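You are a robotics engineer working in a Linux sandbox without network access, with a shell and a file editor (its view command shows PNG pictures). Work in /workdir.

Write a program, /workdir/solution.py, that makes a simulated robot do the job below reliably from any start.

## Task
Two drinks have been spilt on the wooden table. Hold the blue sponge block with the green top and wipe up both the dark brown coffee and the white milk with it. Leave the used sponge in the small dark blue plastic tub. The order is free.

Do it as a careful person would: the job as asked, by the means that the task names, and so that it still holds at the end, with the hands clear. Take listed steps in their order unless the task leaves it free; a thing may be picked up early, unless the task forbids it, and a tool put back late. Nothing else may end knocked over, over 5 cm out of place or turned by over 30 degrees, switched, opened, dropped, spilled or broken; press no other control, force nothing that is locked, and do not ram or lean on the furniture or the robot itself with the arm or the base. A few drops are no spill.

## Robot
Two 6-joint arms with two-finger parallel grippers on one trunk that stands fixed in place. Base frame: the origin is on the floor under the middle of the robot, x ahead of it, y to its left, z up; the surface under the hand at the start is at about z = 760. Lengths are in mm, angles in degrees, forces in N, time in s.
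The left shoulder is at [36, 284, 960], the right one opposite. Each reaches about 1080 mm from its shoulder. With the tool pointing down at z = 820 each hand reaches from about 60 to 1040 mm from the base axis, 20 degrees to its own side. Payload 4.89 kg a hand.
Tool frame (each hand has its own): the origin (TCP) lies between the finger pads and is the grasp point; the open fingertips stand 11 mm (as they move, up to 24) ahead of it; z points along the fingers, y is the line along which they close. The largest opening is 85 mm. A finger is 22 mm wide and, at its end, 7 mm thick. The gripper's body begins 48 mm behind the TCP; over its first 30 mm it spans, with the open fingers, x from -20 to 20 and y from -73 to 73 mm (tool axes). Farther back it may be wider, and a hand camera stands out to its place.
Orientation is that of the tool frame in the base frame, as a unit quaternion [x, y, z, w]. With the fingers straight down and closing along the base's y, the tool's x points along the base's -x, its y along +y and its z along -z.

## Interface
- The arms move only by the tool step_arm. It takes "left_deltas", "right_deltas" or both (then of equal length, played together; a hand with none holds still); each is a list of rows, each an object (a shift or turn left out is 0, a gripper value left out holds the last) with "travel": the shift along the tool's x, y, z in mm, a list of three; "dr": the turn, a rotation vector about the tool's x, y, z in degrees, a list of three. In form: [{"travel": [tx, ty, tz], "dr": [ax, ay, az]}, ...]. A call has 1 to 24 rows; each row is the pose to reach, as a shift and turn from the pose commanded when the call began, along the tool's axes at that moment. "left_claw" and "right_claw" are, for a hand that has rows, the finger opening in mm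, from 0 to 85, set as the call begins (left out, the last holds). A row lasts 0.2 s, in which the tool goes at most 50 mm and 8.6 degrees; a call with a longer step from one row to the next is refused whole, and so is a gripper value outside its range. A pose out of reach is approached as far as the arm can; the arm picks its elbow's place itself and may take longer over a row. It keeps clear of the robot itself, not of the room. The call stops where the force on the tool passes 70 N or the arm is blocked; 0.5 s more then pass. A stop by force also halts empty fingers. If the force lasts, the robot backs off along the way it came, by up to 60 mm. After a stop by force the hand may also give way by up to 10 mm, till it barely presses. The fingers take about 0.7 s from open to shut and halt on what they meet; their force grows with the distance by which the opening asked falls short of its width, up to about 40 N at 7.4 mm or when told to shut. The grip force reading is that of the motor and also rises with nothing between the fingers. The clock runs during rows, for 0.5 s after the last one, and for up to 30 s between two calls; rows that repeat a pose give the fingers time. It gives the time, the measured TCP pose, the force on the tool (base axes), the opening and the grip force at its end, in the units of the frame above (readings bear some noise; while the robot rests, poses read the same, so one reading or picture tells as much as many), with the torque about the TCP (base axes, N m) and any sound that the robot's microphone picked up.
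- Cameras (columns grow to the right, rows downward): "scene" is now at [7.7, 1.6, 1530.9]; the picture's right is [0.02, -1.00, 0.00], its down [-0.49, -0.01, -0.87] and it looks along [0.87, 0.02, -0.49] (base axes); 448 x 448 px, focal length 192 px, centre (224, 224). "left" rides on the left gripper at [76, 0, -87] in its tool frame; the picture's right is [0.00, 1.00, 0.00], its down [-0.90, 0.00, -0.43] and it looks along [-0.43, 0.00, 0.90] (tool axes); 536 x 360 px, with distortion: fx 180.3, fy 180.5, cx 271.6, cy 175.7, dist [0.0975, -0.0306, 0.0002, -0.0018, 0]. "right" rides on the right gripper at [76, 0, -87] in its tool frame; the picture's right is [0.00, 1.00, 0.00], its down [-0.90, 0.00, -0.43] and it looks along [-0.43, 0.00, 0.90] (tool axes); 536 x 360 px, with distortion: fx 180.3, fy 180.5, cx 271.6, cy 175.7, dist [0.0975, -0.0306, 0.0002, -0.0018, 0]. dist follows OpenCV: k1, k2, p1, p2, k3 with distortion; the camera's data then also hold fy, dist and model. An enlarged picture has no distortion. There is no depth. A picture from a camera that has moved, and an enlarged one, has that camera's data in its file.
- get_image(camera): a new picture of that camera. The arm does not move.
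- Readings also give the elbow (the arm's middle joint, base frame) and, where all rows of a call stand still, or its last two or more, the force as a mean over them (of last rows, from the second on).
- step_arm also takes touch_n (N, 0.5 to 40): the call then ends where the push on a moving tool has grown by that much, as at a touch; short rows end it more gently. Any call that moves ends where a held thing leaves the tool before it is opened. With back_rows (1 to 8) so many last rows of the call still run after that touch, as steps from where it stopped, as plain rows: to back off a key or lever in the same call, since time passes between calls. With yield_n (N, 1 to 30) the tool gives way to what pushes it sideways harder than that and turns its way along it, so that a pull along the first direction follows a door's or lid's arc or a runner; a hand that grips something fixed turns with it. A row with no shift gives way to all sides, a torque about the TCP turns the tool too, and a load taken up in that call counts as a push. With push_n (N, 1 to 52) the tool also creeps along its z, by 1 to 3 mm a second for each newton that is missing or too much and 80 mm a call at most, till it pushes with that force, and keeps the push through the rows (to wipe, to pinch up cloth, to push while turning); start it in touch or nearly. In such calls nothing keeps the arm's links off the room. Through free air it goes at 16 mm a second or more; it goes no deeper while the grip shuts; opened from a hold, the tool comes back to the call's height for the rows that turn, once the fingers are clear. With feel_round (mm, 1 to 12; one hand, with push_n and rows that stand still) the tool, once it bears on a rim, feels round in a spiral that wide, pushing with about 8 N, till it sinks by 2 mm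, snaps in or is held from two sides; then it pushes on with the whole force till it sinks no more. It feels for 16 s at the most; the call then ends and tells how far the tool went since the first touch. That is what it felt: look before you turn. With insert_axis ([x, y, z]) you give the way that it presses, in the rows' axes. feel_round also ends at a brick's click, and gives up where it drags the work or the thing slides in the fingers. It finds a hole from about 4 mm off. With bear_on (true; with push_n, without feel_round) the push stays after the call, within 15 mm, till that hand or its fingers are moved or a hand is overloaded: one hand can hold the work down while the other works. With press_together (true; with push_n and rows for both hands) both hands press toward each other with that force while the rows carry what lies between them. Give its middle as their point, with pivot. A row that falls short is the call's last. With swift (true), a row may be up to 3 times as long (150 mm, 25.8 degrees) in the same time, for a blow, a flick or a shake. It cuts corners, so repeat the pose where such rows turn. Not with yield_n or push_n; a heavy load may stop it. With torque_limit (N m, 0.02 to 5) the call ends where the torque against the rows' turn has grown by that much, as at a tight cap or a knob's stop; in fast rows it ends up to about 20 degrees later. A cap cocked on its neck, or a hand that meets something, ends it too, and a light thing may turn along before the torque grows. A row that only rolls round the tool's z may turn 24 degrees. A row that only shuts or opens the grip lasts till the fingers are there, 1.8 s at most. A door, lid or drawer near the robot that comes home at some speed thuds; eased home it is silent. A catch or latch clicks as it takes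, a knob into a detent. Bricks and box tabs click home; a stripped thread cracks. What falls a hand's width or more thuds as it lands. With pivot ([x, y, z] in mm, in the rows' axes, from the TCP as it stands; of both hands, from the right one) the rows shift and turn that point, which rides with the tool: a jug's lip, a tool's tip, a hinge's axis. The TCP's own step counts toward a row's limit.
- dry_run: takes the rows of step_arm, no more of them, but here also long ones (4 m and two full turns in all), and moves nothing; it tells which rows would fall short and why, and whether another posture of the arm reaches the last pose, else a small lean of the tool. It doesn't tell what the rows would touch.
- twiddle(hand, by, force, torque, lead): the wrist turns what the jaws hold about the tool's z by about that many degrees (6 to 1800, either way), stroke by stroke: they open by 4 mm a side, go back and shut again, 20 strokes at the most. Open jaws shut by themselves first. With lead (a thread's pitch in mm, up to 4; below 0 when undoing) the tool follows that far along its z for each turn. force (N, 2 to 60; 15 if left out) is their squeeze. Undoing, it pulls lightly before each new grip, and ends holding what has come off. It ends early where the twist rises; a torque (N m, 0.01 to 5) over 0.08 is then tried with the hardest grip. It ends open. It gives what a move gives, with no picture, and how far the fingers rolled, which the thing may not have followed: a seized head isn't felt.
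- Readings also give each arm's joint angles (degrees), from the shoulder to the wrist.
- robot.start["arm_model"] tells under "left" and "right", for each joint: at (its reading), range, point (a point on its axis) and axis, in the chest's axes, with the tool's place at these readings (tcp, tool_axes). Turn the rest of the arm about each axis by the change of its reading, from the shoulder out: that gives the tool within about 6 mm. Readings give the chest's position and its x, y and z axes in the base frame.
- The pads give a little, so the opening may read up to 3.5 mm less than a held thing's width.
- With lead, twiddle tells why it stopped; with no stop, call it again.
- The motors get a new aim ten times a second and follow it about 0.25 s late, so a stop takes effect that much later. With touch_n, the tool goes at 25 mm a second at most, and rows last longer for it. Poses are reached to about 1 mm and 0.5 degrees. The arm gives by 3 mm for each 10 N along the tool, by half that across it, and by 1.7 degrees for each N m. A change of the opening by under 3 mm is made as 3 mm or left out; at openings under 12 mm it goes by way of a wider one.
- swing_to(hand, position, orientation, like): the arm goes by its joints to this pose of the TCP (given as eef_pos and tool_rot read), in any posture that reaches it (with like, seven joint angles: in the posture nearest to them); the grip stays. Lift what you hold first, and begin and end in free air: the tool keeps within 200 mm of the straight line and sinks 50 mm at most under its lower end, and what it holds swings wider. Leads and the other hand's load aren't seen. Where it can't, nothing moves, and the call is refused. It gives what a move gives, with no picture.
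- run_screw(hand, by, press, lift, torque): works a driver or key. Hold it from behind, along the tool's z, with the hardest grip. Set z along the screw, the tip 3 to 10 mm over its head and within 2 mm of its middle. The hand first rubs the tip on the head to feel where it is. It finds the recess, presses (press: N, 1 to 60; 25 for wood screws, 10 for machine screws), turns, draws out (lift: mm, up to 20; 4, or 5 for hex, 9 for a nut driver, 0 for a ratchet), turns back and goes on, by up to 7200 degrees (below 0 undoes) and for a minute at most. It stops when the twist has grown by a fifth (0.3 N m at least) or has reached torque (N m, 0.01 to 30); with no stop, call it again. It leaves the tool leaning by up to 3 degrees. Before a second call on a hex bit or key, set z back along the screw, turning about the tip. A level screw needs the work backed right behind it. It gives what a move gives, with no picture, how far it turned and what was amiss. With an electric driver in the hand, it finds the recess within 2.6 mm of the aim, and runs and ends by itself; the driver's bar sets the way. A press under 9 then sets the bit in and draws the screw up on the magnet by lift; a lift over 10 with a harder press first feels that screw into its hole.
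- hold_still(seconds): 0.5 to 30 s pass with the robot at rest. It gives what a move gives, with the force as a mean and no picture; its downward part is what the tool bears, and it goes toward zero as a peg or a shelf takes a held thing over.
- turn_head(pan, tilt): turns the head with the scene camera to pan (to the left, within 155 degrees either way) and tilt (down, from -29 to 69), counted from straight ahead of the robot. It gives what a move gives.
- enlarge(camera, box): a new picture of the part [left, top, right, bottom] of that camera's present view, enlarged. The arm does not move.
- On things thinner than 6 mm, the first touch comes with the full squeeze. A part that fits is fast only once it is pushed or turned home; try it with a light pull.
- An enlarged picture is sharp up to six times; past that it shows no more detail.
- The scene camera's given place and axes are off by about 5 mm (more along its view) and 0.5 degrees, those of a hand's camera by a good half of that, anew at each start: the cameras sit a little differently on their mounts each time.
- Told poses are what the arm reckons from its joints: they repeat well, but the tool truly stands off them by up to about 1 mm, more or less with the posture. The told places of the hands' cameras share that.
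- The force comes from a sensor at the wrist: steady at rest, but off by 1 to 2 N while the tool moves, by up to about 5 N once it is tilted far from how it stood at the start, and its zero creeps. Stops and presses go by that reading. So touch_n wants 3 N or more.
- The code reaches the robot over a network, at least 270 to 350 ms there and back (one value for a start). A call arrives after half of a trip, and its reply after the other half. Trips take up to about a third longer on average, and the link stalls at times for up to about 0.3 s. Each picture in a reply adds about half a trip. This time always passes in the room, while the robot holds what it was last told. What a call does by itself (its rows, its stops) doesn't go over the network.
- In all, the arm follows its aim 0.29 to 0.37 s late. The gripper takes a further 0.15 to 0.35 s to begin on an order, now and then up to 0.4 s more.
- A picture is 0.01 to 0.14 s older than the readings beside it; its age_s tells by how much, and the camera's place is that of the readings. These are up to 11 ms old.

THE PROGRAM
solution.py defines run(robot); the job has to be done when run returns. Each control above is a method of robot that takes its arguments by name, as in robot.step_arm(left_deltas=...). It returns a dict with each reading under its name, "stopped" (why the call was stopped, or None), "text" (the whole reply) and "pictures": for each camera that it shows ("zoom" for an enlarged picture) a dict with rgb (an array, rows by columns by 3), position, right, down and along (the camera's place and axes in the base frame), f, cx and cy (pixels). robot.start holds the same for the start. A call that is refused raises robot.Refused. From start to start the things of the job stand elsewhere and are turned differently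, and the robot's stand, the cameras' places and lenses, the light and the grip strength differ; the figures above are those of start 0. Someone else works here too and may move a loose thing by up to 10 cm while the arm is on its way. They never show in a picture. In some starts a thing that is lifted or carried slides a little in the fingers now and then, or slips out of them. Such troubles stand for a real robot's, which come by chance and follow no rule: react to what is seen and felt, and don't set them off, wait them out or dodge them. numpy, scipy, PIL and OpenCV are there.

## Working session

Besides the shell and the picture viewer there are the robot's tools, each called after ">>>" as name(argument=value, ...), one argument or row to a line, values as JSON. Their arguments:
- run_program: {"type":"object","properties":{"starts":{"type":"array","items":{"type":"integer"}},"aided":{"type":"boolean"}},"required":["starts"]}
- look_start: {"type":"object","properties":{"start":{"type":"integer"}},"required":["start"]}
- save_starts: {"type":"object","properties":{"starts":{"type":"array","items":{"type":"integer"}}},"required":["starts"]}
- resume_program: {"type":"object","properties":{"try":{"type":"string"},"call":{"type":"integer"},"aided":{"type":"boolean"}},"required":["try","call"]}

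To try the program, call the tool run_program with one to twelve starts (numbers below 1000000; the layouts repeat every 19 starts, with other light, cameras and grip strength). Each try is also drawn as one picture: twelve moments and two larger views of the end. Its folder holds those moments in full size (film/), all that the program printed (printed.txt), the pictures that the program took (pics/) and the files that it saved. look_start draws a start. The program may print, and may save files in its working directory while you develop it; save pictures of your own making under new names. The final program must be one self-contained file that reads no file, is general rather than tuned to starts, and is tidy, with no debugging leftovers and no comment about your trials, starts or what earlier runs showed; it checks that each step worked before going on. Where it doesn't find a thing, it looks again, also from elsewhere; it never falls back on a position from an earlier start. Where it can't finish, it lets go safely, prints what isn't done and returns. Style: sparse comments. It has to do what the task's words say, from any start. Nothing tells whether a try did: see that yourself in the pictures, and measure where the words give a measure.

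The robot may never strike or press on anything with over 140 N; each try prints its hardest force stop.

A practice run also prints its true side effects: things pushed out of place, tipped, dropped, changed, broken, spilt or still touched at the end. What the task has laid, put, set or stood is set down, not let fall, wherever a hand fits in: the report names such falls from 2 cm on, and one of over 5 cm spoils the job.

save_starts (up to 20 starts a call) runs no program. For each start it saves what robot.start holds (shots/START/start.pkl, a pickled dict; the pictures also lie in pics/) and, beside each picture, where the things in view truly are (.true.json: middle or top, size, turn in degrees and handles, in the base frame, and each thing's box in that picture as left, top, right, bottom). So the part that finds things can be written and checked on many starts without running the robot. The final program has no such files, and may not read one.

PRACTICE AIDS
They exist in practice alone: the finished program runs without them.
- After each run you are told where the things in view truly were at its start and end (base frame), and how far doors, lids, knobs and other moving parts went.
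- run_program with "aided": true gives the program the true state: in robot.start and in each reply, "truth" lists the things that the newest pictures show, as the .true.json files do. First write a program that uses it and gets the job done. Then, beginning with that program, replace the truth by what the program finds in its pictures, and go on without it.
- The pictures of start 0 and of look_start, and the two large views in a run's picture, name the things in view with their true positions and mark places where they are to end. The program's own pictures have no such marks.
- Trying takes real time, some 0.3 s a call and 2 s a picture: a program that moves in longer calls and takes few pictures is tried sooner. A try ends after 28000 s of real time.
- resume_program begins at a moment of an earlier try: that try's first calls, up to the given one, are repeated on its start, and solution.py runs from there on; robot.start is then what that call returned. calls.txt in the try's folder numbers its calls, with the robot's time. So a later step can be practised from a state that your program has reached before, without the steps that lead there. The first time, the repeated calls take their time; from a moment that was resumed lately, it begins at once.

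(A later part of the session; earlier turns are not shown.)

View /workdir/m_scene.png

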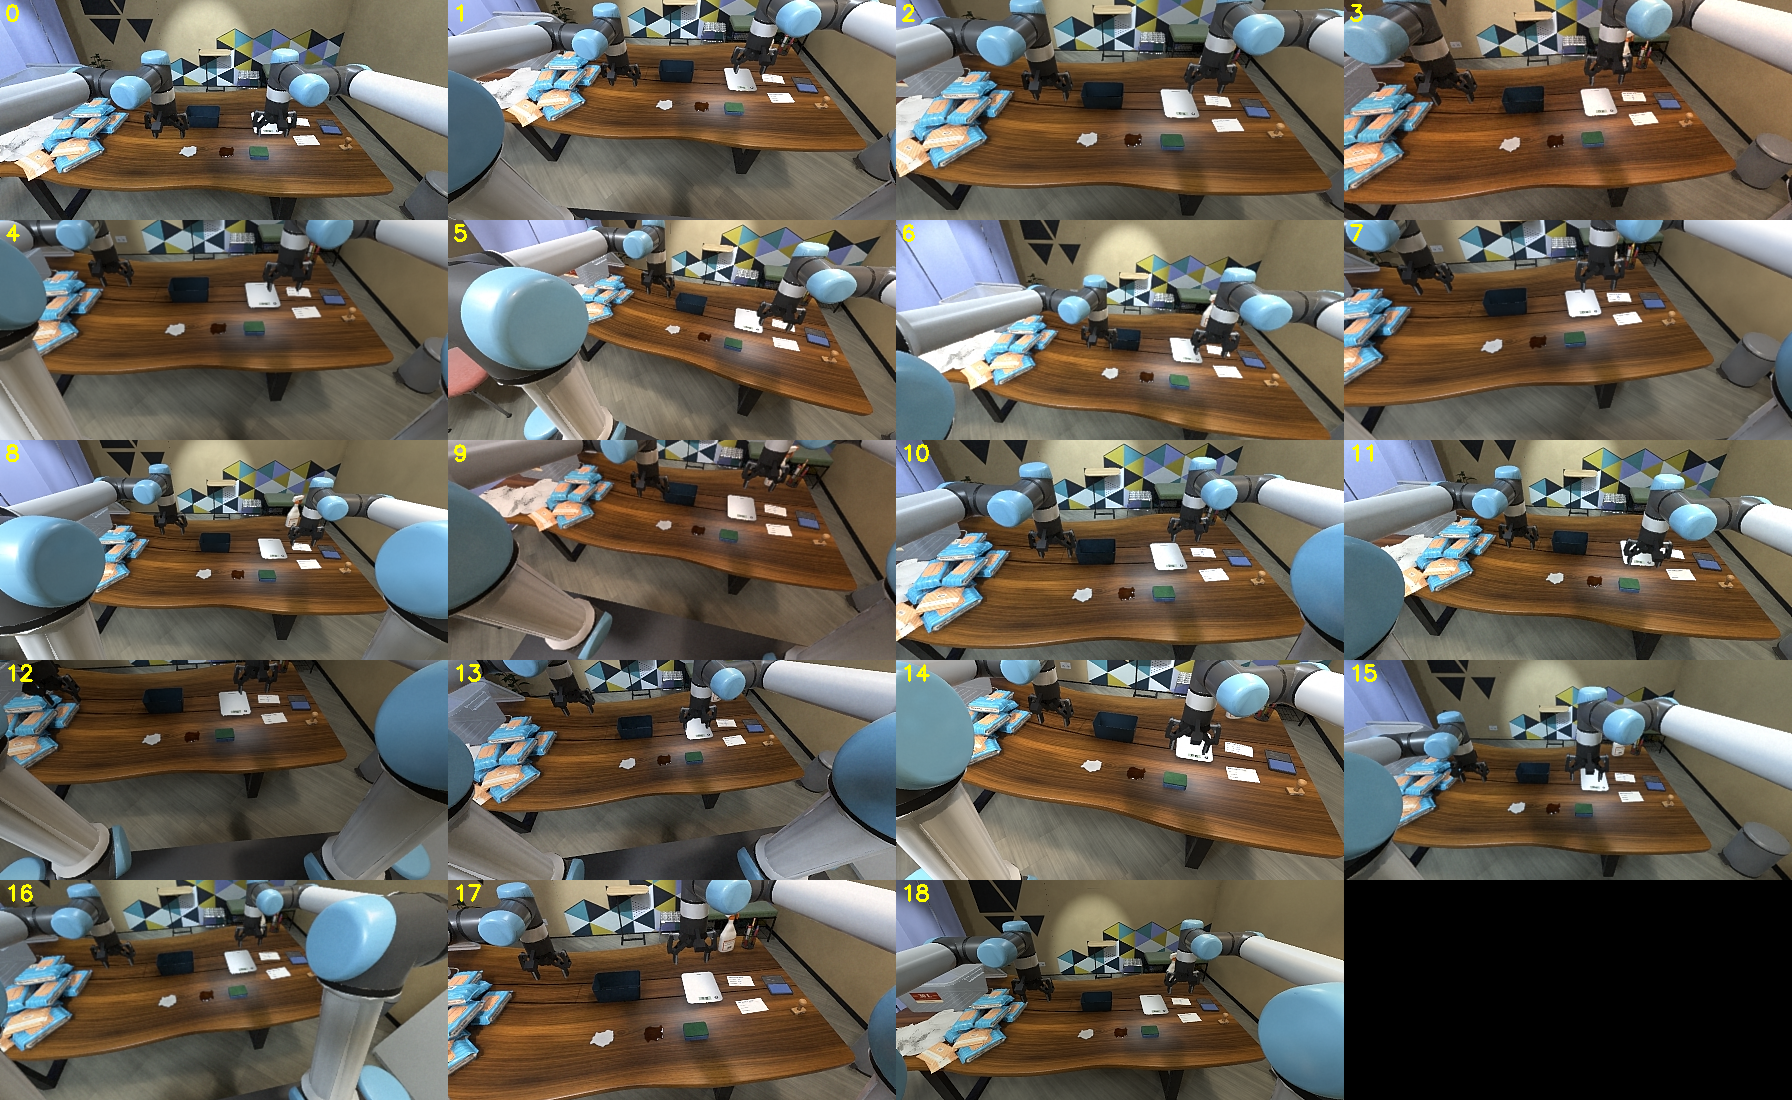

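View /workdir/m_right.png

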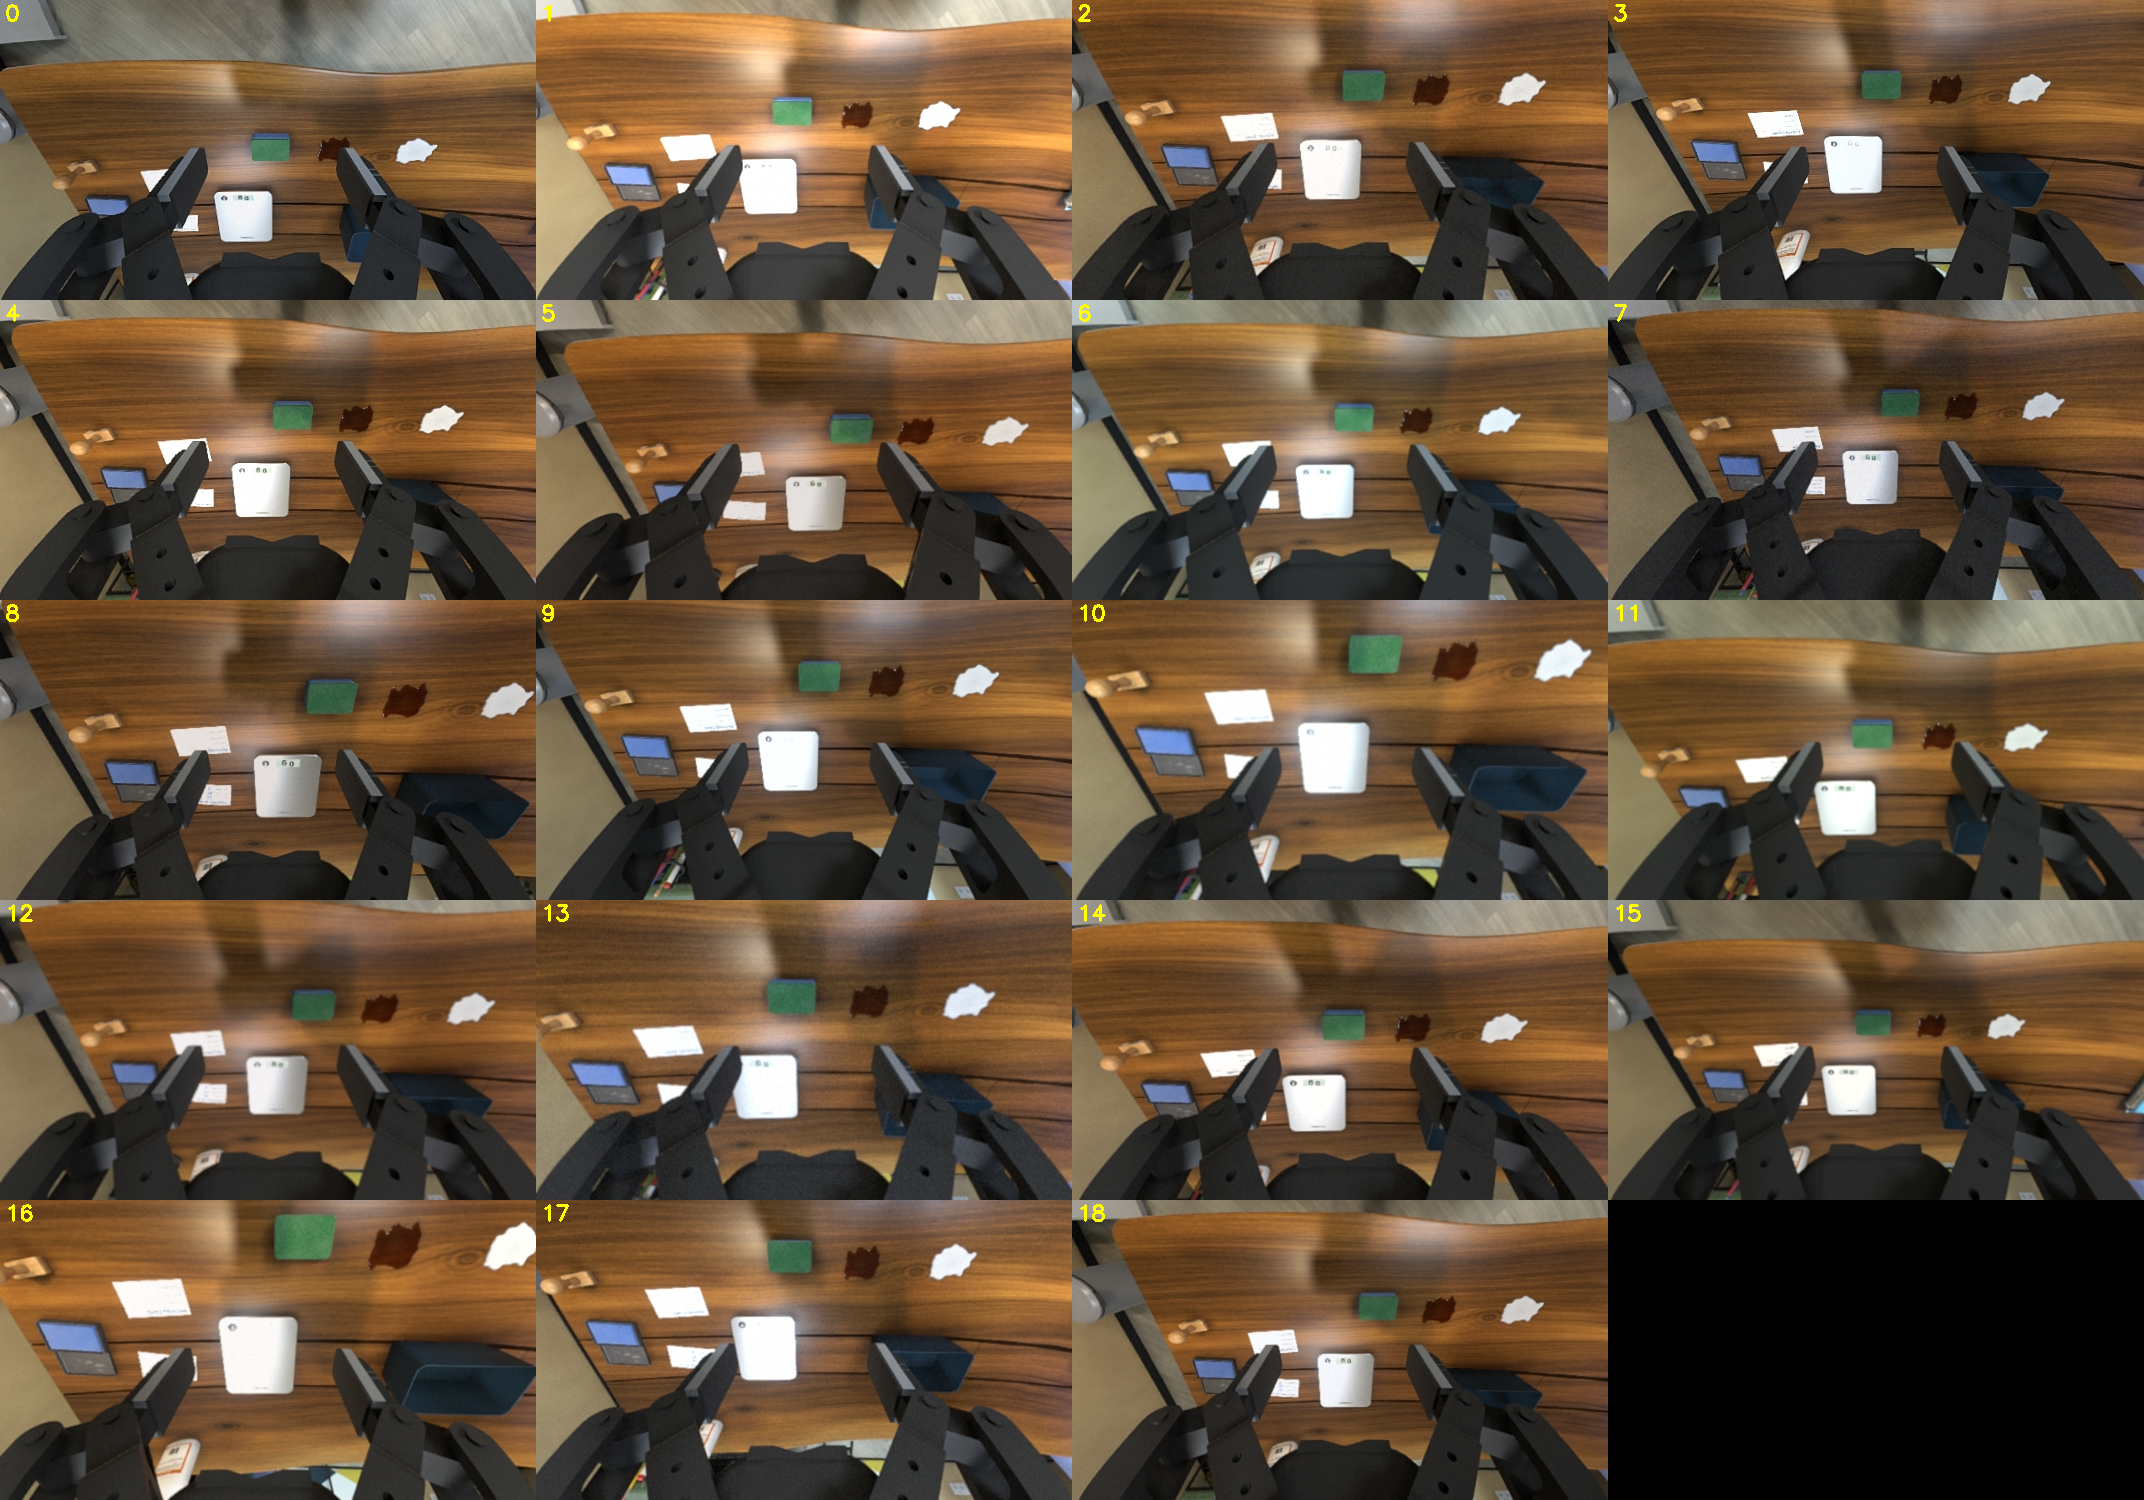

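```bash
cd /workdir; cat > solution.py <<'EOF'
import numpy as np, json
from scipy.spatial.transform import Rotation as Rot

def pose(r, h):
    return np.array(r[h+'_eef_pos'], float), Rot.from_quat(r[h+'_tool_rot'])

def tool(yaw, lean=0):
    return Rot.from_euler('z', yaw-180, degrees=True)*Rot.from_quat([0,1,0,0])*Rot.from_euler('y', lean, degrees=True)

def rows_to(p0, R0, p1, R1, step=45, turn=8):
    d = R0.inv().apply(p1-p0); w = (R0.inv()*R1).as_rotvec(degrees=True)
    n = int(max(1, np.ceil(np.linalg.norm(d)/step), np.ceil(np.linalg.norm(w)/turn)))
    return [dict(travel=(d*k/n).tolist(), dr=(w*k/n).tolist()) for k in range(1, n+1)]

def run(robot):
    r = robot.start
    print(json.dumps(r.get('truth')))
    print([m for m in dir(robot) if not m.startswith('_')])
    z = robot.enlarge(camera='scene', box=[170,225,280,305])
    print(z['text']); print({k:(v.shape if k=='rgb' else v) for k,v in z['pictures']['zoom'].items()})
    print(json.dumps(z.get('truth')))
    p, R = pose(r, 'left')
    for tgt, yaw, lean in [((730,-170,790),270,0),((730,-220,790),270,0),((1000,150,792),180,0),((1000,150,792),180,-20),((1000,150,792),10,20)]:
        d = R.inv().apply(np.array(tgt)-p); w=(R.inv()*tool(yaw,lean)).as_rotvec(degrees=True)
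        q = robot.dry_run(left_deltas=[dict(travel=d.tolist(), dr=w.tolist())])
        print(tgt,yaw,lean,q)
    r = robot.step_arm(left_deltas=rows_to(p,R,np.array([880,150,1080.]),tool(180)))
    print(r['text'], list(r.keys()), list(r['pictures'].keys()))
    z = robot.get_image(camera='left')
    print(z['text'], json.dumps(z.get('truth')))
    z = robot.enlarge(camera='left', box=[200,120,340,260])
    print({k:(v.shape if k=='rgb' else v) for k,v in z['pictures']['zoom'].items()})
    p, R = pose(r, 'left')
    r = robot.step_arm(left_deltas=rows_to(p,R,np.array([720,100,950.]),tool(180)))
    z = robot.get_image(camera='left')
    print(z['text'], json.dumps(z.get('truth')))
    z = robot.enlarge(camera='left', box=[100,40,340,200])
    r = robot.turn_head(pan=0, tilt=45)
    print(r['text'], list(r['pictures'].keys()))
EOF
```

```text
(no output)
```

>>> run_program(
  starts=[0],
  aided=true,
)

```text
start 0: the program ran to its end; ended at 11 s after 13 calls; force stops 0; side effects: sponge was laid on the spill, not wiped over it; picture: runs/002_start0/film.png
truly, at the start (base frame, mm): sponge middle [730.0, -170.0, 776.0]
truly, at the end (base frame, mm): sponge middle [730.0, -170.0, 776.0]; small plastic tub middle [1000.0, 150.0, 805.0], turned -90.0 degrees
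f: [180.0, -160.0]
chest position: [-0.1, 0.0, 960.1]
chest axes: [[1.0, 0.0, 0.0001], [0.0, 1.0, -0.0001], [-0.0001, 0.0001, 1.0]]
head pan, tilt: [1.0, 29.4] ['stopped', 'text', 't', 'left_eef_pos', 'left_tool_rot', 'left_wrist_force', 'left_moment', 'left_opening', 'left_grasp_force', 'left_joint angles', 'left_elbow', 'left hand out of reach, approached as far as the arm can', 'right_eef_pos', 'right_tool_rot', 'right_wrist_force', 'right_moment', 'right_opening', 'right_grasp_force', 'right_joint angles', 'right_elbow', "left joints allow a turn about the tool's z of", 'chest position', 'chest axes', 'head pan, tilt', 'truth', 'pictures'] []
taken [{"name": "sponge", "centre": [730.0, -170.0, 776.0], "corners": [[760.0, -215.0, 763.0], [760.0, -125.0, 763.0], [700.0, -125.0, 763.0], [700.0, -215.0, 789.0]], "top_z": 792.0}, {"name": "small plastic tub", "top": [1000.0, 150.0, 763.0], "size": [188.0, 100.0], "yaw": -90.0}, {"name": "small plastic tub", "centre": [1000.0, 150.0, 805.0], "size": [215.0, 127.0, 91.0], "yaw": -90.0, "tilt": 0, "foot_top_z": [760.0, 851.0]}]
{'position': array([ 784.4,  154.2, 1165.2]), 'right': array([8.e-04, 1.e+00, 1.e-04]), 'down': array([ 9.018e-01, -8.000e-04,  4.322e-01]), 'along': array([ 4.322e-01, -3.000e-04, -9.018e-01]), 'f': 467.6, 'cx': 271.6, 'cy': 143.1, 'age_s': 0.038, 'rgb': (357, 536, 3)}
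taken [{"name": "sponge", "centre": [730.0, -170.0, 776.0], "corners": [[760.0, -215.0, 763.0], [760.0, -125.0, 763.0], [700.0, -125.0, 763.0], [700.0, -215.0, 789.0]], "top_z": 792.0}, {"name": "small plastic tub", "top": [1000.0, 150.0, 763.0], "size": [188.0, 100.0], "yaw": -90.0}, {"name": "small plastic tub", "centre": [1000.0, 150.0, 805.0], "size": [215.0, 127.0, 91.0], "yaw": -90.0, "tilt": 0, "foot_top_z": [760.0, 851.0]}]
t: 11.0
left_eef_pos: [720.1, 99.9, 950.4]
left_tool_rot: [0.0, 1.0, 0.0, 0.0]
left_wrist_force: [0.2, 0.1, 0.1]
left_moment: [-0.02, 0.03, 0.01]
left_opening: 85.3
left_grasp_force: 0.0
left_joint angles: [15.3, 35.4, 0.0, 71.5, 106.9, 90.0, 15.3]
left_elbow: [296.0, 347.9, 1305.8]
right_eef_pos: [535.3, -164.6, 1076.3]
right_tool_rot: [0.0, 1.0, 0.0, -0.001]
right_wrist_force: [-0.4, -0.1, 0.2]
right_moment: [0.0, -0.06, 0.0]
right_opening: 85.3
right_grasp_force: 0.0
right_joint angles: [13.9, 4.9, 0.0, 94.6, 99.5, 90.0, 13.8]
right_elbow: [94.1, -404.1, 1382.8]
chest position: [-0.1, 0.0, 960.1]
chest axes: [[1.0, 0.0, 0.0], [0.0, 1.0, 0.0], [0.0, 0.0, 1.0]]
head pan, tilt: [0.0, 45.0] []
```

```bash
cd /workdir; ls -R runs/002_start0; cat runs/002_start0/calls.txt; head -c 7000 runs/002_start0/printed.txt
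```

```text
runs/002_start0:
calls.txt
film
film.png
pics
printed.txt
solution.py

runs/002_start0/film:
00_0s.png
01_0s.png
02_5s.png
03_5s.png
04_5s.png
05_5s.png
06_11s.png
07_11s.png
08_11s.png
09_11s.png
10_11s.png
11_11s.png

runs/002_start0/pics:
000_left.json
000_left.png
000_right.json
000_right.png
000_scene.json
000_scene.png
001_zoom.json
001_zoom.png
009_left.json
009_left.png
010_zoom.json
010_zoom.png
012_left.json
012_left.png
013_zoom.json
013_zoom.png
1 0.2 s enlarge
2 0.7 s dry_run
3 1.1 s dry_run
4 1.5 s dry_run
5 1.9 s dry_run
6 2.2 s dry_run
7 5.2 s step_arm
8 5.5 s get_image
9 6.0 s enlarge
10 8.4 s step_arm
11 8.7 s get_image
12 9.3 s enlarge
13 11.0 s turn_head
[{"name": "sponge", "centre": [730.0, -170.0, 776.0], "corners": [[760.0, -215.0, 763.0], [760.0, -125.0, 763.0], [700.0, -125.0, 763.0], [700.0, -215.0, 789.0]], "top_z": 792.0}]
['Refused', 'start']
4.07 times; it has an f, cx and cy of its own
{'position': array([   7.7,    1.6, 1530.9]), 'right': array([ 0.0173, -0.9998,  0.    ]), 'down': array([-0.4905, -0.0085, -0.8714]), 'along': array([ 0.8713,  0.0151, -0.4906]), 'f': 783.6, 'cx': 219.9, 'cy': 57.0, 'age_s': 0.043, 'rgb': (448, 448, 3)}
[{"name": "sponge", "centre": [730.0, -170.0, 776.0], "corners": [[760.0, -215.0, 763.0], [760.0, -125.0, 763.0], [700.0, -125.0, 763.0], [700.0, -215.0, 789.0]], "top_z": 792.0}]
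(730, -170, 790) 270 0 {'stopped': None, 'text': 'every row is in reach', 'every row is in reach': '', 'truth': [{'name': 'sponge', 'centre': [730.0, -170.0, 776.0], 'corners': [[760.0, -215.0, 763.0], [760.0, -125.0, 763.0], [700.0, -125.0, 763.0], [700.0, -215.0, 789.0]], 'top_z': 792.0}], 'pictures': {}}
(730, -220, 790) 270 0 {'stopped': None, 'text': 'every row is in reach', 'every row is in reach': '', 'truth': [{'name': 'sponge', 'centre': [730.0, -170.0, 776.0], 'corners': [[760.0, -215.0, 763.0], [760.0, -125.0, 763.0], [700.0, -125.0, 763.0], [700.0, -215.0, 789.0]], 'top_z': 792.0}], 'pictures': {}}
(1000, 150, 792) 180 0 {'stopped': None, 'text': 'left hand would fall short: row 1 (row 1: joint 3 at its end (1 is at the shoulder); short by 67.0 mm and 0.0 degrees; no clear posture reaches the last pose from here)', 'left hand would fall short': 'row 1 (row 1: joint 3 at its end (1 is at the shoulder); short by 67.0 mm and 0.0 degrees; no clear posture reaches the last pose from here)', 'truth': [{'name': 'sponge', 'centre': [730.0, -170.0, 776.0], 'corners': [[760.0, -215.0, 763.0], [760.0, -125.0, 763.0], [700.0, -125.0, 763.0], [700.0, -215.0, 789.0]], 'top_z': 792.0}], 'pictures': {}}
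(1000, 150, 792) 180 -20 {'stopped': None, 'text': 'every row is in reach', 'every row is in reach': '', 'truth': [{'name': 'sponge', 'centre': [730.0, -170.0, 776.0], 'corners': [[760.0, -215.0, 763.0], [760.0, -125.0, 763.0], [700.0, -125.0, 763.0], [700.0, -215.0, 789.0]], 'top_z': 792.0}], 'pictures': {}}
(1000, 150, 792) 10 20 {'stopped': None, 'text': 'every row is in reach', 'every row is in reach': '', 'truth': [{'name': 'sponge', 'centre': [730.0, -170.0, 776.0], 'corners': [[760.0, -215.0, 763.0], [760.0, -125.0, 763.0], [700.0, -125.0, 763.0], [700.0, -215.0, 789.0]], 'top_z': 792.0}], 'pictures': {}}
t: 5.2
left_eef_pos: [860.6, 152.5, 1078.7]
left_tool_rot: [0.0, 1.0, 0.0, 0.001]
left_wrist_force: [0.3, -0.6, -0.3]
left_moment: [0.08, 0.06, -0.01]
left_opening: 85.3
left_grasp_force: 0.1
left_joint angles: [9.3, 63.3, 0.0, 1.1, 64.5, 90.0, 9.3]
left_elbow: [433.2, 352.1, 1151.1]
left hand out of reach, approached as far as the arm can: row 9 (row 9: joint 3 at its end (1 is at the shoulder); short by 20.0 mm and 0.0 degrees)
right_eef_pos: [535.3, -164.6, 1076.3]
right_tool_rot: [0.0, 1.0, 0.0, -0.001]
right_wrist_force: [-0.2, -0.2, -0.1]
right_moment: [0.02, -0.03, 0.0]
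right_opening: 85.3
right_grasp_force: 0.0
right_joint angles: [13.9, 4.9, 0.0, 94.6, 99.5, 90.0, 13.8]
right_elbow: [94.1, -404.1, 1382.8]
left joints allow a turn about the tool's z of: [180.0, -160.0]
chest position: [-0.1, 0.0, 960.1]
chest axes: [[1.0, 0.0, 0.0001], [0.0, 1.0, -0.0001], [-0.0001, 0.0001, 1.0]]
head pan, tilt: [1.0, 29.4] ['stopped', 'text', 't', 'left_eef_pos', 'left_tool_rot', 'left_wrist_force', 'left_moment', 'left_opening', 'left_grasp_force', 'left_joint angles', 'left_elbow', 'left hand out of reach, approached as far as the arm can', 'right_eef_pos', 'right_tool_rot', 'right_wrist_force', 'right_moment', 'right_opening', 'right_grasp_force', 'right_joint angles', 'right_elbow', "left joints allow a turn about the tool's z of", 'chest position', 'chest axes', 'head pan, tilt', 'truth', 'pictures'] []
taken [{"name": "sponge", "centre": [730.0, -170.0, 776.0], "corners": [[760.0, -215.0, 763.0], [760.0, -125.0, 763.0], [700.0, -125.0, 763.0], [700.0, -215.0, 789.0]], "top_z": 792.0}, {"name": "small plastic tub", "top": [1000.0, 150.0, 763.0], "size": [188.0, 100.0], "yaw": -90.0}, {"name": "small plastic tub", "centre": [1000.0, 150.0, 805.0], "size": [215.0, 127.0, 91.0], "yaw": -90.0, "tilt": 0, "foot_top_z": [760.0, 851.0]}]
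{'position': array([ 784.4,  154.2, 1165.2]), 'right': array([8.e-04, 1.e+00, 1.e-04]), 'down': array([ 9.018e-01, -8.000e-04,  4.322e-01]), 'along': array([ 4.322e-01, -3.000e-04, -9.018e-01]), 'f': 467.6, 'cx': 271.6, 'cy': 143.1, 'age_s': 0.038, 'rgb': (357, 536, 3)}
taken [{"name": "sponge", "centre": [730.0, -170.0, 776.0], "corners": [[760.0, -215.0, 763.0], [760.0, -125.0, 763.0], [700.0, -125.0, 763.0], [700.0, -215.0, 789.0]], "top_z": 792.0}, {"name": "small plastic tub", "top": [1000.0, 150.0, 763.0], "size": [188.0, 100.0], "yaw": -90.0}, {"name": "small plastic tub", "centre": [1000.0, 150.0, 805.0], "size": [215.0, 127.0, 91.0], "yaw": -90.0, "tilt": 0, "foot_top_z": [760.0, 851.0]}]
t: 11.0
left_eef_pos: [720.1, 99.9, 950.4]
left_tool_rot: [0.0, 1.0, 0.0, 0.0]
left_wrist_force: [0.2, 0.1, 0.1]
left_moment: [-0.02, 0.03, 0.01]
left_opening: 85.3
left_grasp_force: 0.0
left_joint angles: [15.3, 35.4, 0.0, 71.5, 106.9, 90.0, 15.3]
left_elbow: [296.0, 347.9, 1305.8]
right_eef_pos: [535.3, -164.6, 1076.3]
right_tool_rot: [0.0, 1.0, 0.0, -0.001]
right_wrist_force: [-0.4, -0.1, 0.2]
right_moment: [0.0, -0.06, 0.0]
right_opening: 85.3
right_grasp_force: 0.0
right_joint angles: [13.9, 4.9, 0.0, 94.6, 99.5, 90.0, 13.8]
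right_elbow: [94.1, -404.1, 1382.8]
chest position: [-0.1, 0.0, 960.1]
chest axes: [[1.0, 0.0, 0.0], [0.0, 1.0, 0.0], [0.0, 0.0, 1.0]]
head pan, tilt: [0.0, 45.0] []
```

View /workdir/runs/002_start0/film.png

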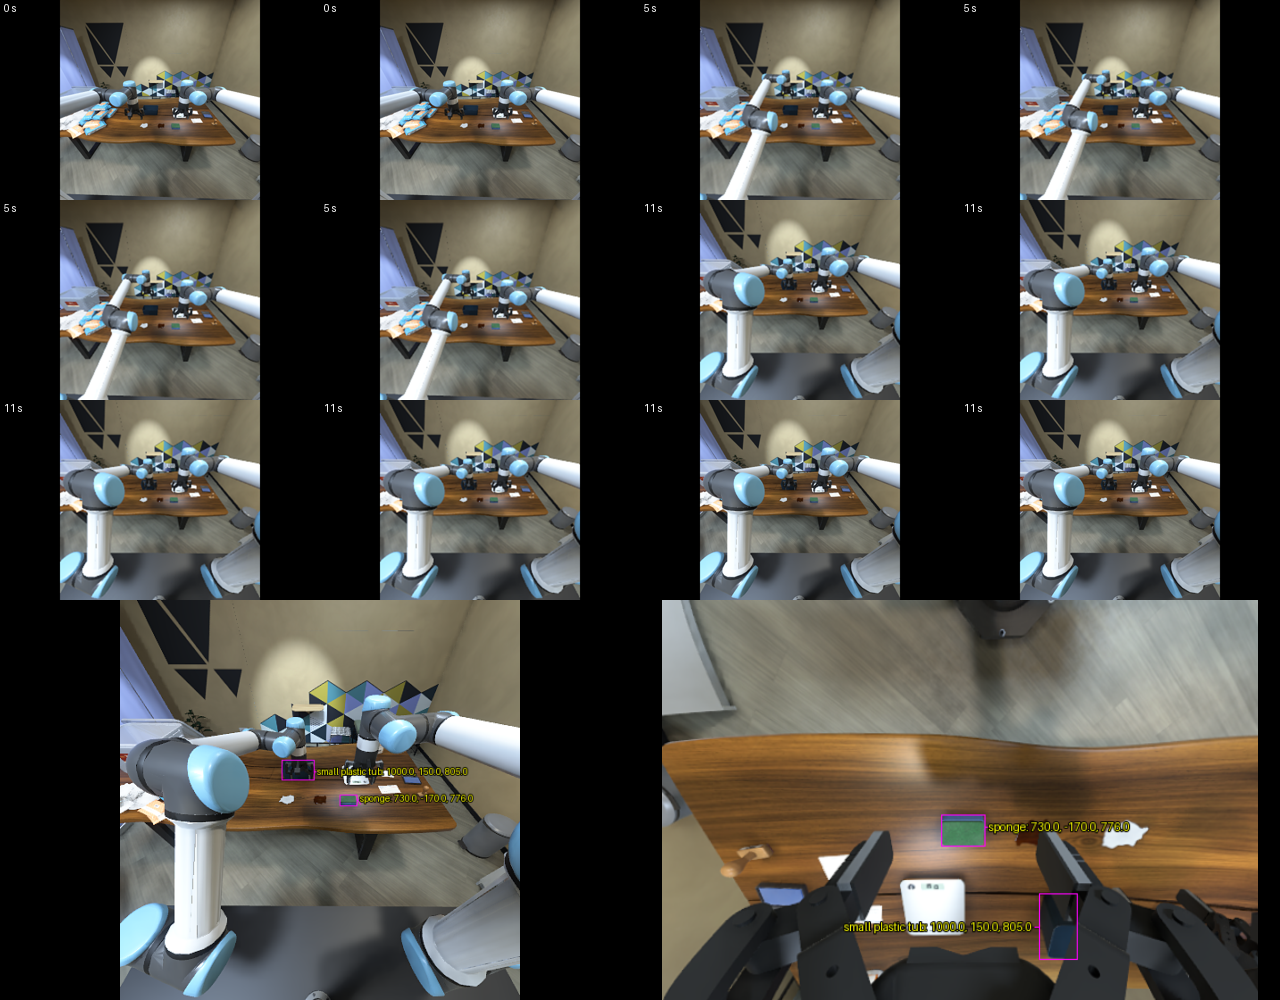

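```bash
cd /workdir/runs/002_start0/pics; python3 -c "
import cv2,numpy as np
a=[cv2.imread(f) for f in ['009_left.png','010_zoom.png','012_left.png','013_zoom.png','001_zoom.png']]
M=np.zeros((900,1608,3),np.uint8)
for k,im in enumerate(a):
    y=(k//3)*450;x=(k%3)*536
    M[y:y+im.shape[0],x:x+im.shape[1]]=im
cv2.imwrite('/workdir/m.png',M)
"
```

```text
(no output)
```

View /workdir/m.png

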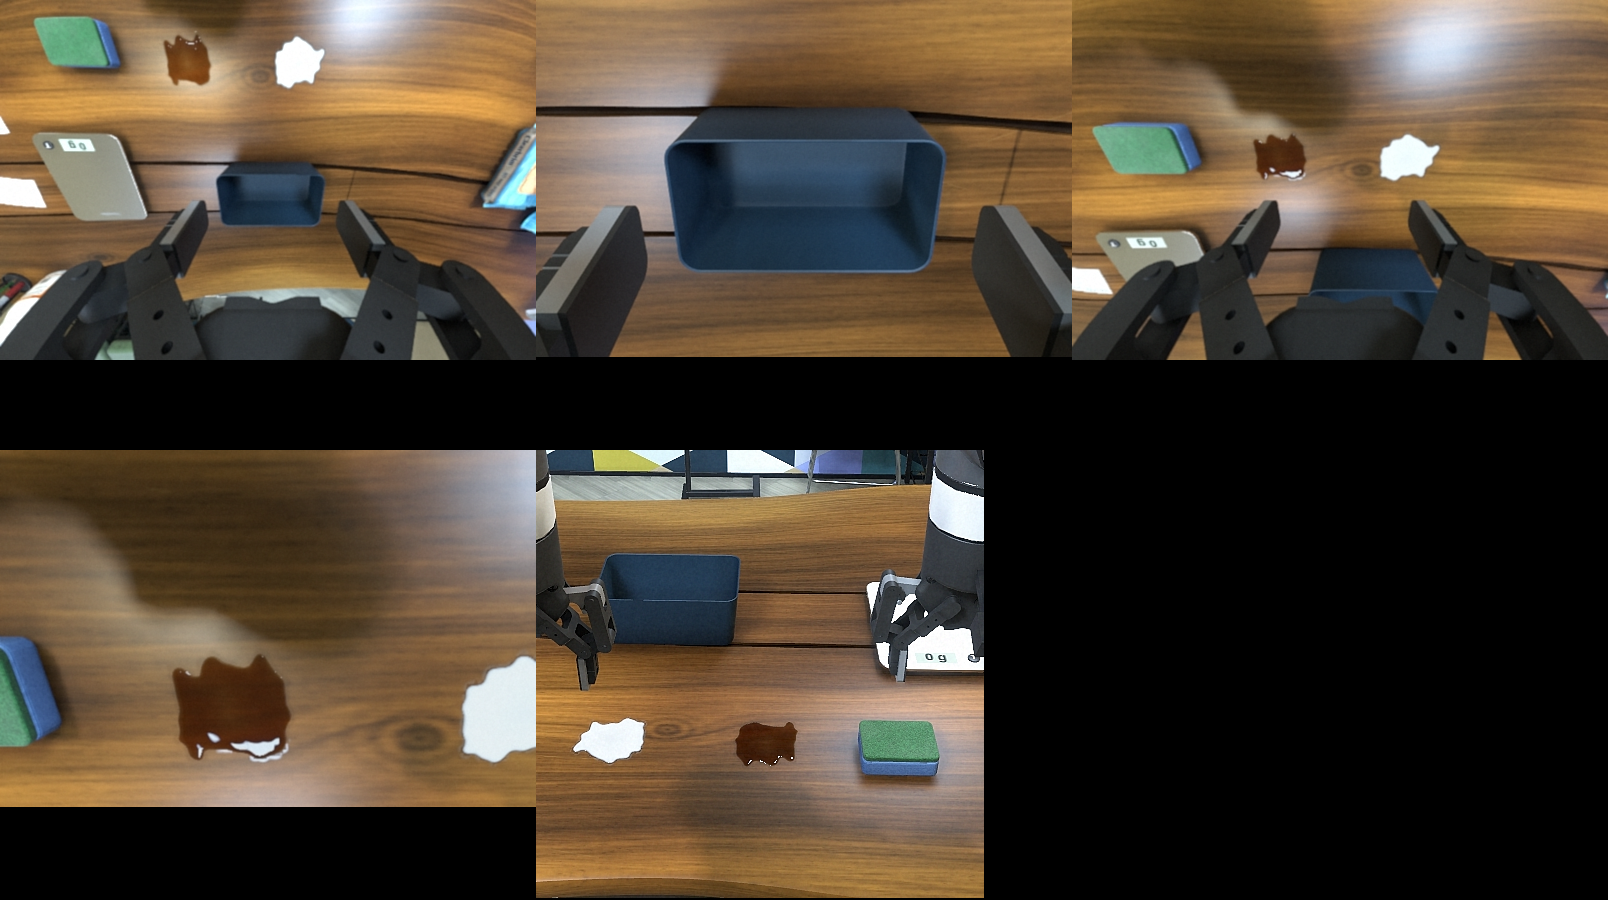

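```bash
cd /workdir; mkdir -p dev; cat > dev/base.py <<'EOF'
import numpy as np, json, cv2
from scipy.spatial.transform import Rotation as Rot, Slerp

def tool(yaw, lean=0.0):
    return Rot.from_euler('ZYX', [yaw, -lean, 180], degrees=True)

class Kin:
    def __init__(s, start, side):
        m = start['arm_model'][side]
        s.idx = [i for i, a in enumerate(m['axis']) if np.linalg.norm(a) > .5]
        s.at = np.array(m['at'])[s.idx]; s.rng = np.array(m['range'])[s.idx]
        C = np.array(start['chest axes']).T; c = np.array(start['chest position'])
        s.pt = np.array(m['point'])[s.idx] @ C.T + c
        s.ax = np.array(m['axis'])[s.idx] @ C.T
        s.ax /= np.linalg.norm(s.ax, axis=1)[:, None]
        s.tcp = C @ np.array(m['tcp']) + c
        s.R = Rot.from_matrix(C @ np.array(m['tool_axes']).T).as_matrix()
    def fk(s, q):
        Rs = Rot.from_rotvec(s.ax*np.radians(q - s.at)[:, None]).as_matrix()
        R = np.eye(3); t = np.zeros(3); P = []; A = []
        for Ri, p, a in zip(Rs, s.pt, s.ax):
            P.append(R @ p + t); A.append(R @ a)
            t = t + R @ (p - Ri @ p); R = R @ Ri
        return R @ s.tcp + t, R @ s.R, np.array(P), np.array(A)
    def ik(s, p, R, q):
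        q = q.copy(); R = R.as_matrix()
        for _ in range(60):
            p1, R1, P, A = s.fk(q)
            e = np.r_[(p - p1)/300, Rot.from_matrix(R @ R1.T).as_rotvec()]
            if np.abs(e).max() < 1e-3: return q
            J = np.vstack([np.cross(A, p1 - P).T/300, A.T])
            d = np.degrees(np.linalg.solve(J.T @ J + 1e-4*np.eye(6), J.T @ e))
            q += d*min(1, 20/np.abs(d).max())
            q[2] = max(q[2], 2)
        return None

class Arm:
    def __init__(s, robot, side):
        s.robot, s.side = robot, side
        s.take(robot.start)
    def take(s, r):
        s.r = r; h = s.side
        s.p = np.array(r[h+'_eef_pos'], float); s.R = Rot.from_quat(r[h+'_tool_rot'])
        s.F = np.array(r[h+'_wrist_force']); s.M=np.array(r[h+'_moment']); s.open = r[h+'_opening']; s.gf = r[h+'_grasp_force']
    def path(s, poses, step=45, turn=8, claw=None, tag='', **kw):
        pts = []; p0, R0 = s.p, s.R
        for p1, R1 in poses:
            p1 = np.array(p1, float); w = (R0.inv()*R1).as_rotvec()
            n = int(max(1, np.ceil(np.linalg.norm(p1-p0)/step), np.ceil(np.degrees(np.linalg.norm(w))/turn)))
            pts += [(p0+(p1-p0)*k/n, R0*Rot.from_rotvec(w*k/n)) for k in range(1, n+1)]
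            p0, R0 = p1, R1
        while pts:
            now, pts = pts[:20], pts[20:]
            rows = [dict(travel=s.R.inv().apply(p-s.p).tolist(), dr=(s.R.inv()*R).as_rotvec(degrees=True).tolist()) for p, R in now]
            a = {s.side+'_deltas': rows}
            if claw is not None: a[s.side+'_claw'] = claw
            r = s.robot.step_arm(**a, **kw); s.take(r)
            extra = {k: v for k, v in r.items() if k not in s.robot.start and k not in ('truth',)}
            print(tag, 't', r['t'], s.side, s.p, 'F', s.F, 'M', s.M, 'open', s.open, s.gf, 'q', r[s.side+'_joint angles'], r['stopped'], extra)
            if r['stopped']: break
        return r
    def go(s, p, R=None, **kw):
        return s.path([(p, s.R if R is None else R)], **kw)
EOF
python3 -c "
import sys; sys.path.insert(0,'dev')
from base import *
import pickle
np.set_printoptions(precision=1,suppress=True)
d=pickle.load(open('shots/0/start.pkl','rb'))
print(tool(180).as_quat(), tool(0,20).as_matrix())
k=Kin(d,'left')
print(k.fk(np.array([15.3, 35.4, 71.5, 106.9, 90.0, 15.3]))[0])
for p,yaw,lean in [((730,-170,790),270,20),((730,-270,790),270,20),((730,-320,790),270,20),((730,-70,790),270,20),((730,160,790),270,20),((1000,150,790),0,15),((1000,150,790),0,20),((1000,100,790),0,20),((1000,100,900),0,20),((1000,100,900),0,25),((1000,250,790),0,15),((1000,250,790),0,20),((950,50,790),0,15),((950,50,900),0,15),((900,250,790),0,10),((800,150,790),0,10)]:
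    q0=k.at.copy(); q0[5]=yaw-180+10
    print(p,yaw,lean,k.ik(np.array(p),tool(yaw,lean),q0))
"
cat dev/base.py - > solution.py <<'EOF'

def run(robot):
    np.set_printoptions(precision=1, suppress=True)
    L, Rr = Arm(robot, 'left'), Arm(robot, 'right')
    def truth(r):
        for t in r.get('truth', []):
            if t['name'] in ('sponge',): print('   truth', t)
    def snap():
        z = robot.enlarge(camera='scene', box=[170,240,280,305]); truth(z)
        z = robot.get_image(camera='left'); truth(z)
    Rr.go([480,-480,1050], tool(180))
    R = tool(270, 20)
    L.go([730,-170,900], R, tag='hover')
    snap()
    L.go([730,-176,830], R, tag='low')
    z = robot.get_image(camera='left')
    L.go([730,-166,790], R, tag='down', touch_n=5)
    z = robot.get_image(camera='left')
    L.go(L.p, claw=60, tag='60')
    L.go(L.p, claw=56, tag='56')
    L.go(L.p, claw=50, tag='50')
    snap()
    L.go(L.p+[0,0,30], tag='lift')
    snap()
    L.go([650,-20,820], R, tag='over')
    L.go([650,-20,780], R, tag='touch', touch_n=4)
    L.path([(L.p,L.R)]*4, push_n=8, tag='push')
    snap()
    L.go(L.p+[80,0,0], step=12, push_n=8, tag='wipe half')
    snap()
    L.go(L.p+[80,0,0], step=12, push_n=8, tag='wipe')
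    snap()
    L.go(L.p+[0,0,30], tag='lift')
    L.go([730,80,900], R, tag='look')
    snap()
    z = robot.enlarge(camera='left', box=[170,0,370,140])
EOF
```

```text
[0. 1. 0. 0.] [[ 0.9 -0.   0.3]
 [ 0.  -1.  -0. ]
 [ 0.3  0.  -0.9]]
[720.2 100.5 950.5]
(730, -170, 790) 270 20 [ 28.   61.6  52.7 124.   72.4 119.4]
(730, -270, 790) 270 20 [ 33.7  75.1  25.3 111.9  73.5 125.3]
(730, -320, 790) 270 20 None
(730, -70, 790) 270 20 [ 21.5  53.5  68.7 129.7  71.4 112.7]
(730, 160, 790) 270 20 [  3.7  42.3  89.1 132.7  70.   93.9]
(1000, 150, 790) 0 15 [   8.7   81.5   12.1  108.4   92.2 -171.6]
(1000, 150, 790) 0 20 [   8.9   75.5   26.7  122.    93.  -171.6]
(1000, 100, 790) 0 20 [  12.    81.9   13.4  114.9   94.1 -168.7]
(1000, 100, 900) 0 20 None
(1000, 100, 900) 0 25 [  12.3   71.9   20.1  116.6   95.2 -168.8]
(1000, 250, 790) 0 15 [   2.3   72.6   30.6  118.2   90.6 -177.7]
(1000, 250, 790) 0 20 [   2.4   69.6   39.   128.6   90.8 -177.8]
(950, 50, 790) 0 15 [  15.6   76.1   23.1  113.7   94.  -164.9]
(950, 50, 900) 0 15 [  15.6   74.3   10.8   99.5   94.  -164.9]
(900, 250, 790) 0 10 [   2.6   57.3   59.8  127.1   90.4 -177.5]
(800, 150, 790) 0 10 [  10.8   48.8   77.   135.6   91.9 -169.3]
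```

>>> run_program(
  starts=[0],
  aided=true,
)

```text
start 0: the program ran to its end; ended at 40 s after 32 calls; force stops 0; side effects: sponge is still touched; picture: runs/003_start0/film.png
truly, at the start (base frame, mm): sponge middle [730.0, -170.0, 776.0]
truly, at the end (base frame, mm): sponge middle [729.0, 74.0, 882.0]; small plastic tub middle [1000.0, 150.0, 805.0], turned -90.0 degrees; kitchen scale middle [990.0, -250.0, 769.0], turned -90.0 degrees; rubber stamp middle [790.0, -650.0, 799.0], turned -80.0 degrees
truly, parts that move: kitchen scale tare button slides from 0 (shut) to 2 (open) mm: -0 at the start, -0 to -0 on the way, -0 at the end
[0.4 0.6 4.7] M [0.1 0.1 0. ] open 51.3 6.0 q [20.1, 43.1, 0.0, 89.4, 139.6, 71.4, 111.2] None {'left_mean force': [0.08, 0.52, 4.0], 'right_mean force': [-0.45, 0.23, 0.37], "left joints allow a turn about the tool's z of": [280.0, -60.0]}
   truth {'name': 'sponge', 'centre': [651.0, -26.0, 776.0], 'corners': [[681.0, -70.0, 777.0], [681.0, 19.0, 763.0], [620.0, 19.0, 764.0], [620.0, -70.0, 763.0]], 'top_z': 792.0}
   truth {'name': 'sponge', 'centre': [651.0, -26.0, 776.0], 'corners': [[681.0, -70.0, 777.0], [681.0, 19.0, 763.0], [620.0, 19.0, 764.0], [620.0, -70.0, 763.0]], 'top_z': 792.0}
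wipe half t 30.2 left [729.2 -23.2 787.7] F [-4.6 -0.4  6.8] M [0.  0.1 0. ] open 51.3 6.2 q [18.1, 50.7, 0.0, 74.3, 131.1, 70.9, 109.1] None {"left joints allow a turn about the tool's z of": [280.0, -60.0]}
   truth {'name': 'sponge', 'centre': [727.0, -28.0, 776.0], 'corners': [[758.0, -72.0, 788.0], [758.0, 15.0, 788.0], [696.0, 16.0, 764.0], [696.0, -73.0, 764.0]], 'top_z': 793.0}
   truth {'name': 'sponge', 'centre': [727.0, -28.0, 776.0], 'corners': [[758.0, -72.0, 788.0], [758.0, 15.0, 788.0], [696.0, 16.0, 764.0], [696.0, -73.0, 764.0]], 'top_z': 793.0}
wipe t 33.6 left [808.9 -24.2 787.1] F [-4.9 -0.3  8. ] M [0.  0.2 0. ] open 51.3 6.6 q [16.5, 60.1, 0.0, 55.2, 120.7, 70.7, 107.3] None {"left joints allow a turn about the tool's z of": [280.0, -60.0]}
   truth {'name': 'sponge', 'centre': [806.0, -29.0, 776.0], 'corners': [[837.0, -73.0, 788.0], [837.0, 14.0, 788.0], [776.0, 16.0, 764.0], [776.0, -75.0, 765.0]], 'top_z': 793.0}
   truth {'name': 'sponge', 'centre': [806.0, -29.0, 776.0], 'corners': [[837.0, -73.0, 788.0], [837.0, 14.0, 788.0], [776.0, 16.0, 764.0], [776.0, -75.0, 765.0]], 'top_z': 793.0}
lift t 36.0 left [810.5 -23.6 813. ] F [ 0.7 -1.1  0.2] M [0.1 0.1 0. ] open 50.8 4.9 q [16.5, 58.3, 0.0, 54.6, 118.6, 71.0, 107.4] None {"left joints allow a turn about the tool's z of": [280.0, -60.0]}
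look t 37.8 left [728.9  79.9 899.8] F [ 1.1 -0.6 -0.1] M [0.1 0.2 0. ] open 50.8 4.5 q [10.3, 36.9, 0.0, 80.3, 121.0, 70.3, 101.0] None {"left joints allow a turn about the tool's z of": [270.0, -70.0]}
   truth {'name': 'sponge', 'centre': [729.0, 74.0, 882.0], 'corners': [[760.0, 30.0, 869.0], [760.0, 118.0, 869.0], [698.0, 118.0, 869.0], [698.0, 31.0, 868.0]], 'top_z': 898.0}
   truth {'name': 'sponge', 'centre': [729.0, 74.0, 882.0], 'corners': [[760.0, 30.0, 869.0], [760.0, 118.0, 870.0], [698.0, 119.0, 869.0], [698.0, 31.0, 869.0]], 'top_z': 899.0}
```

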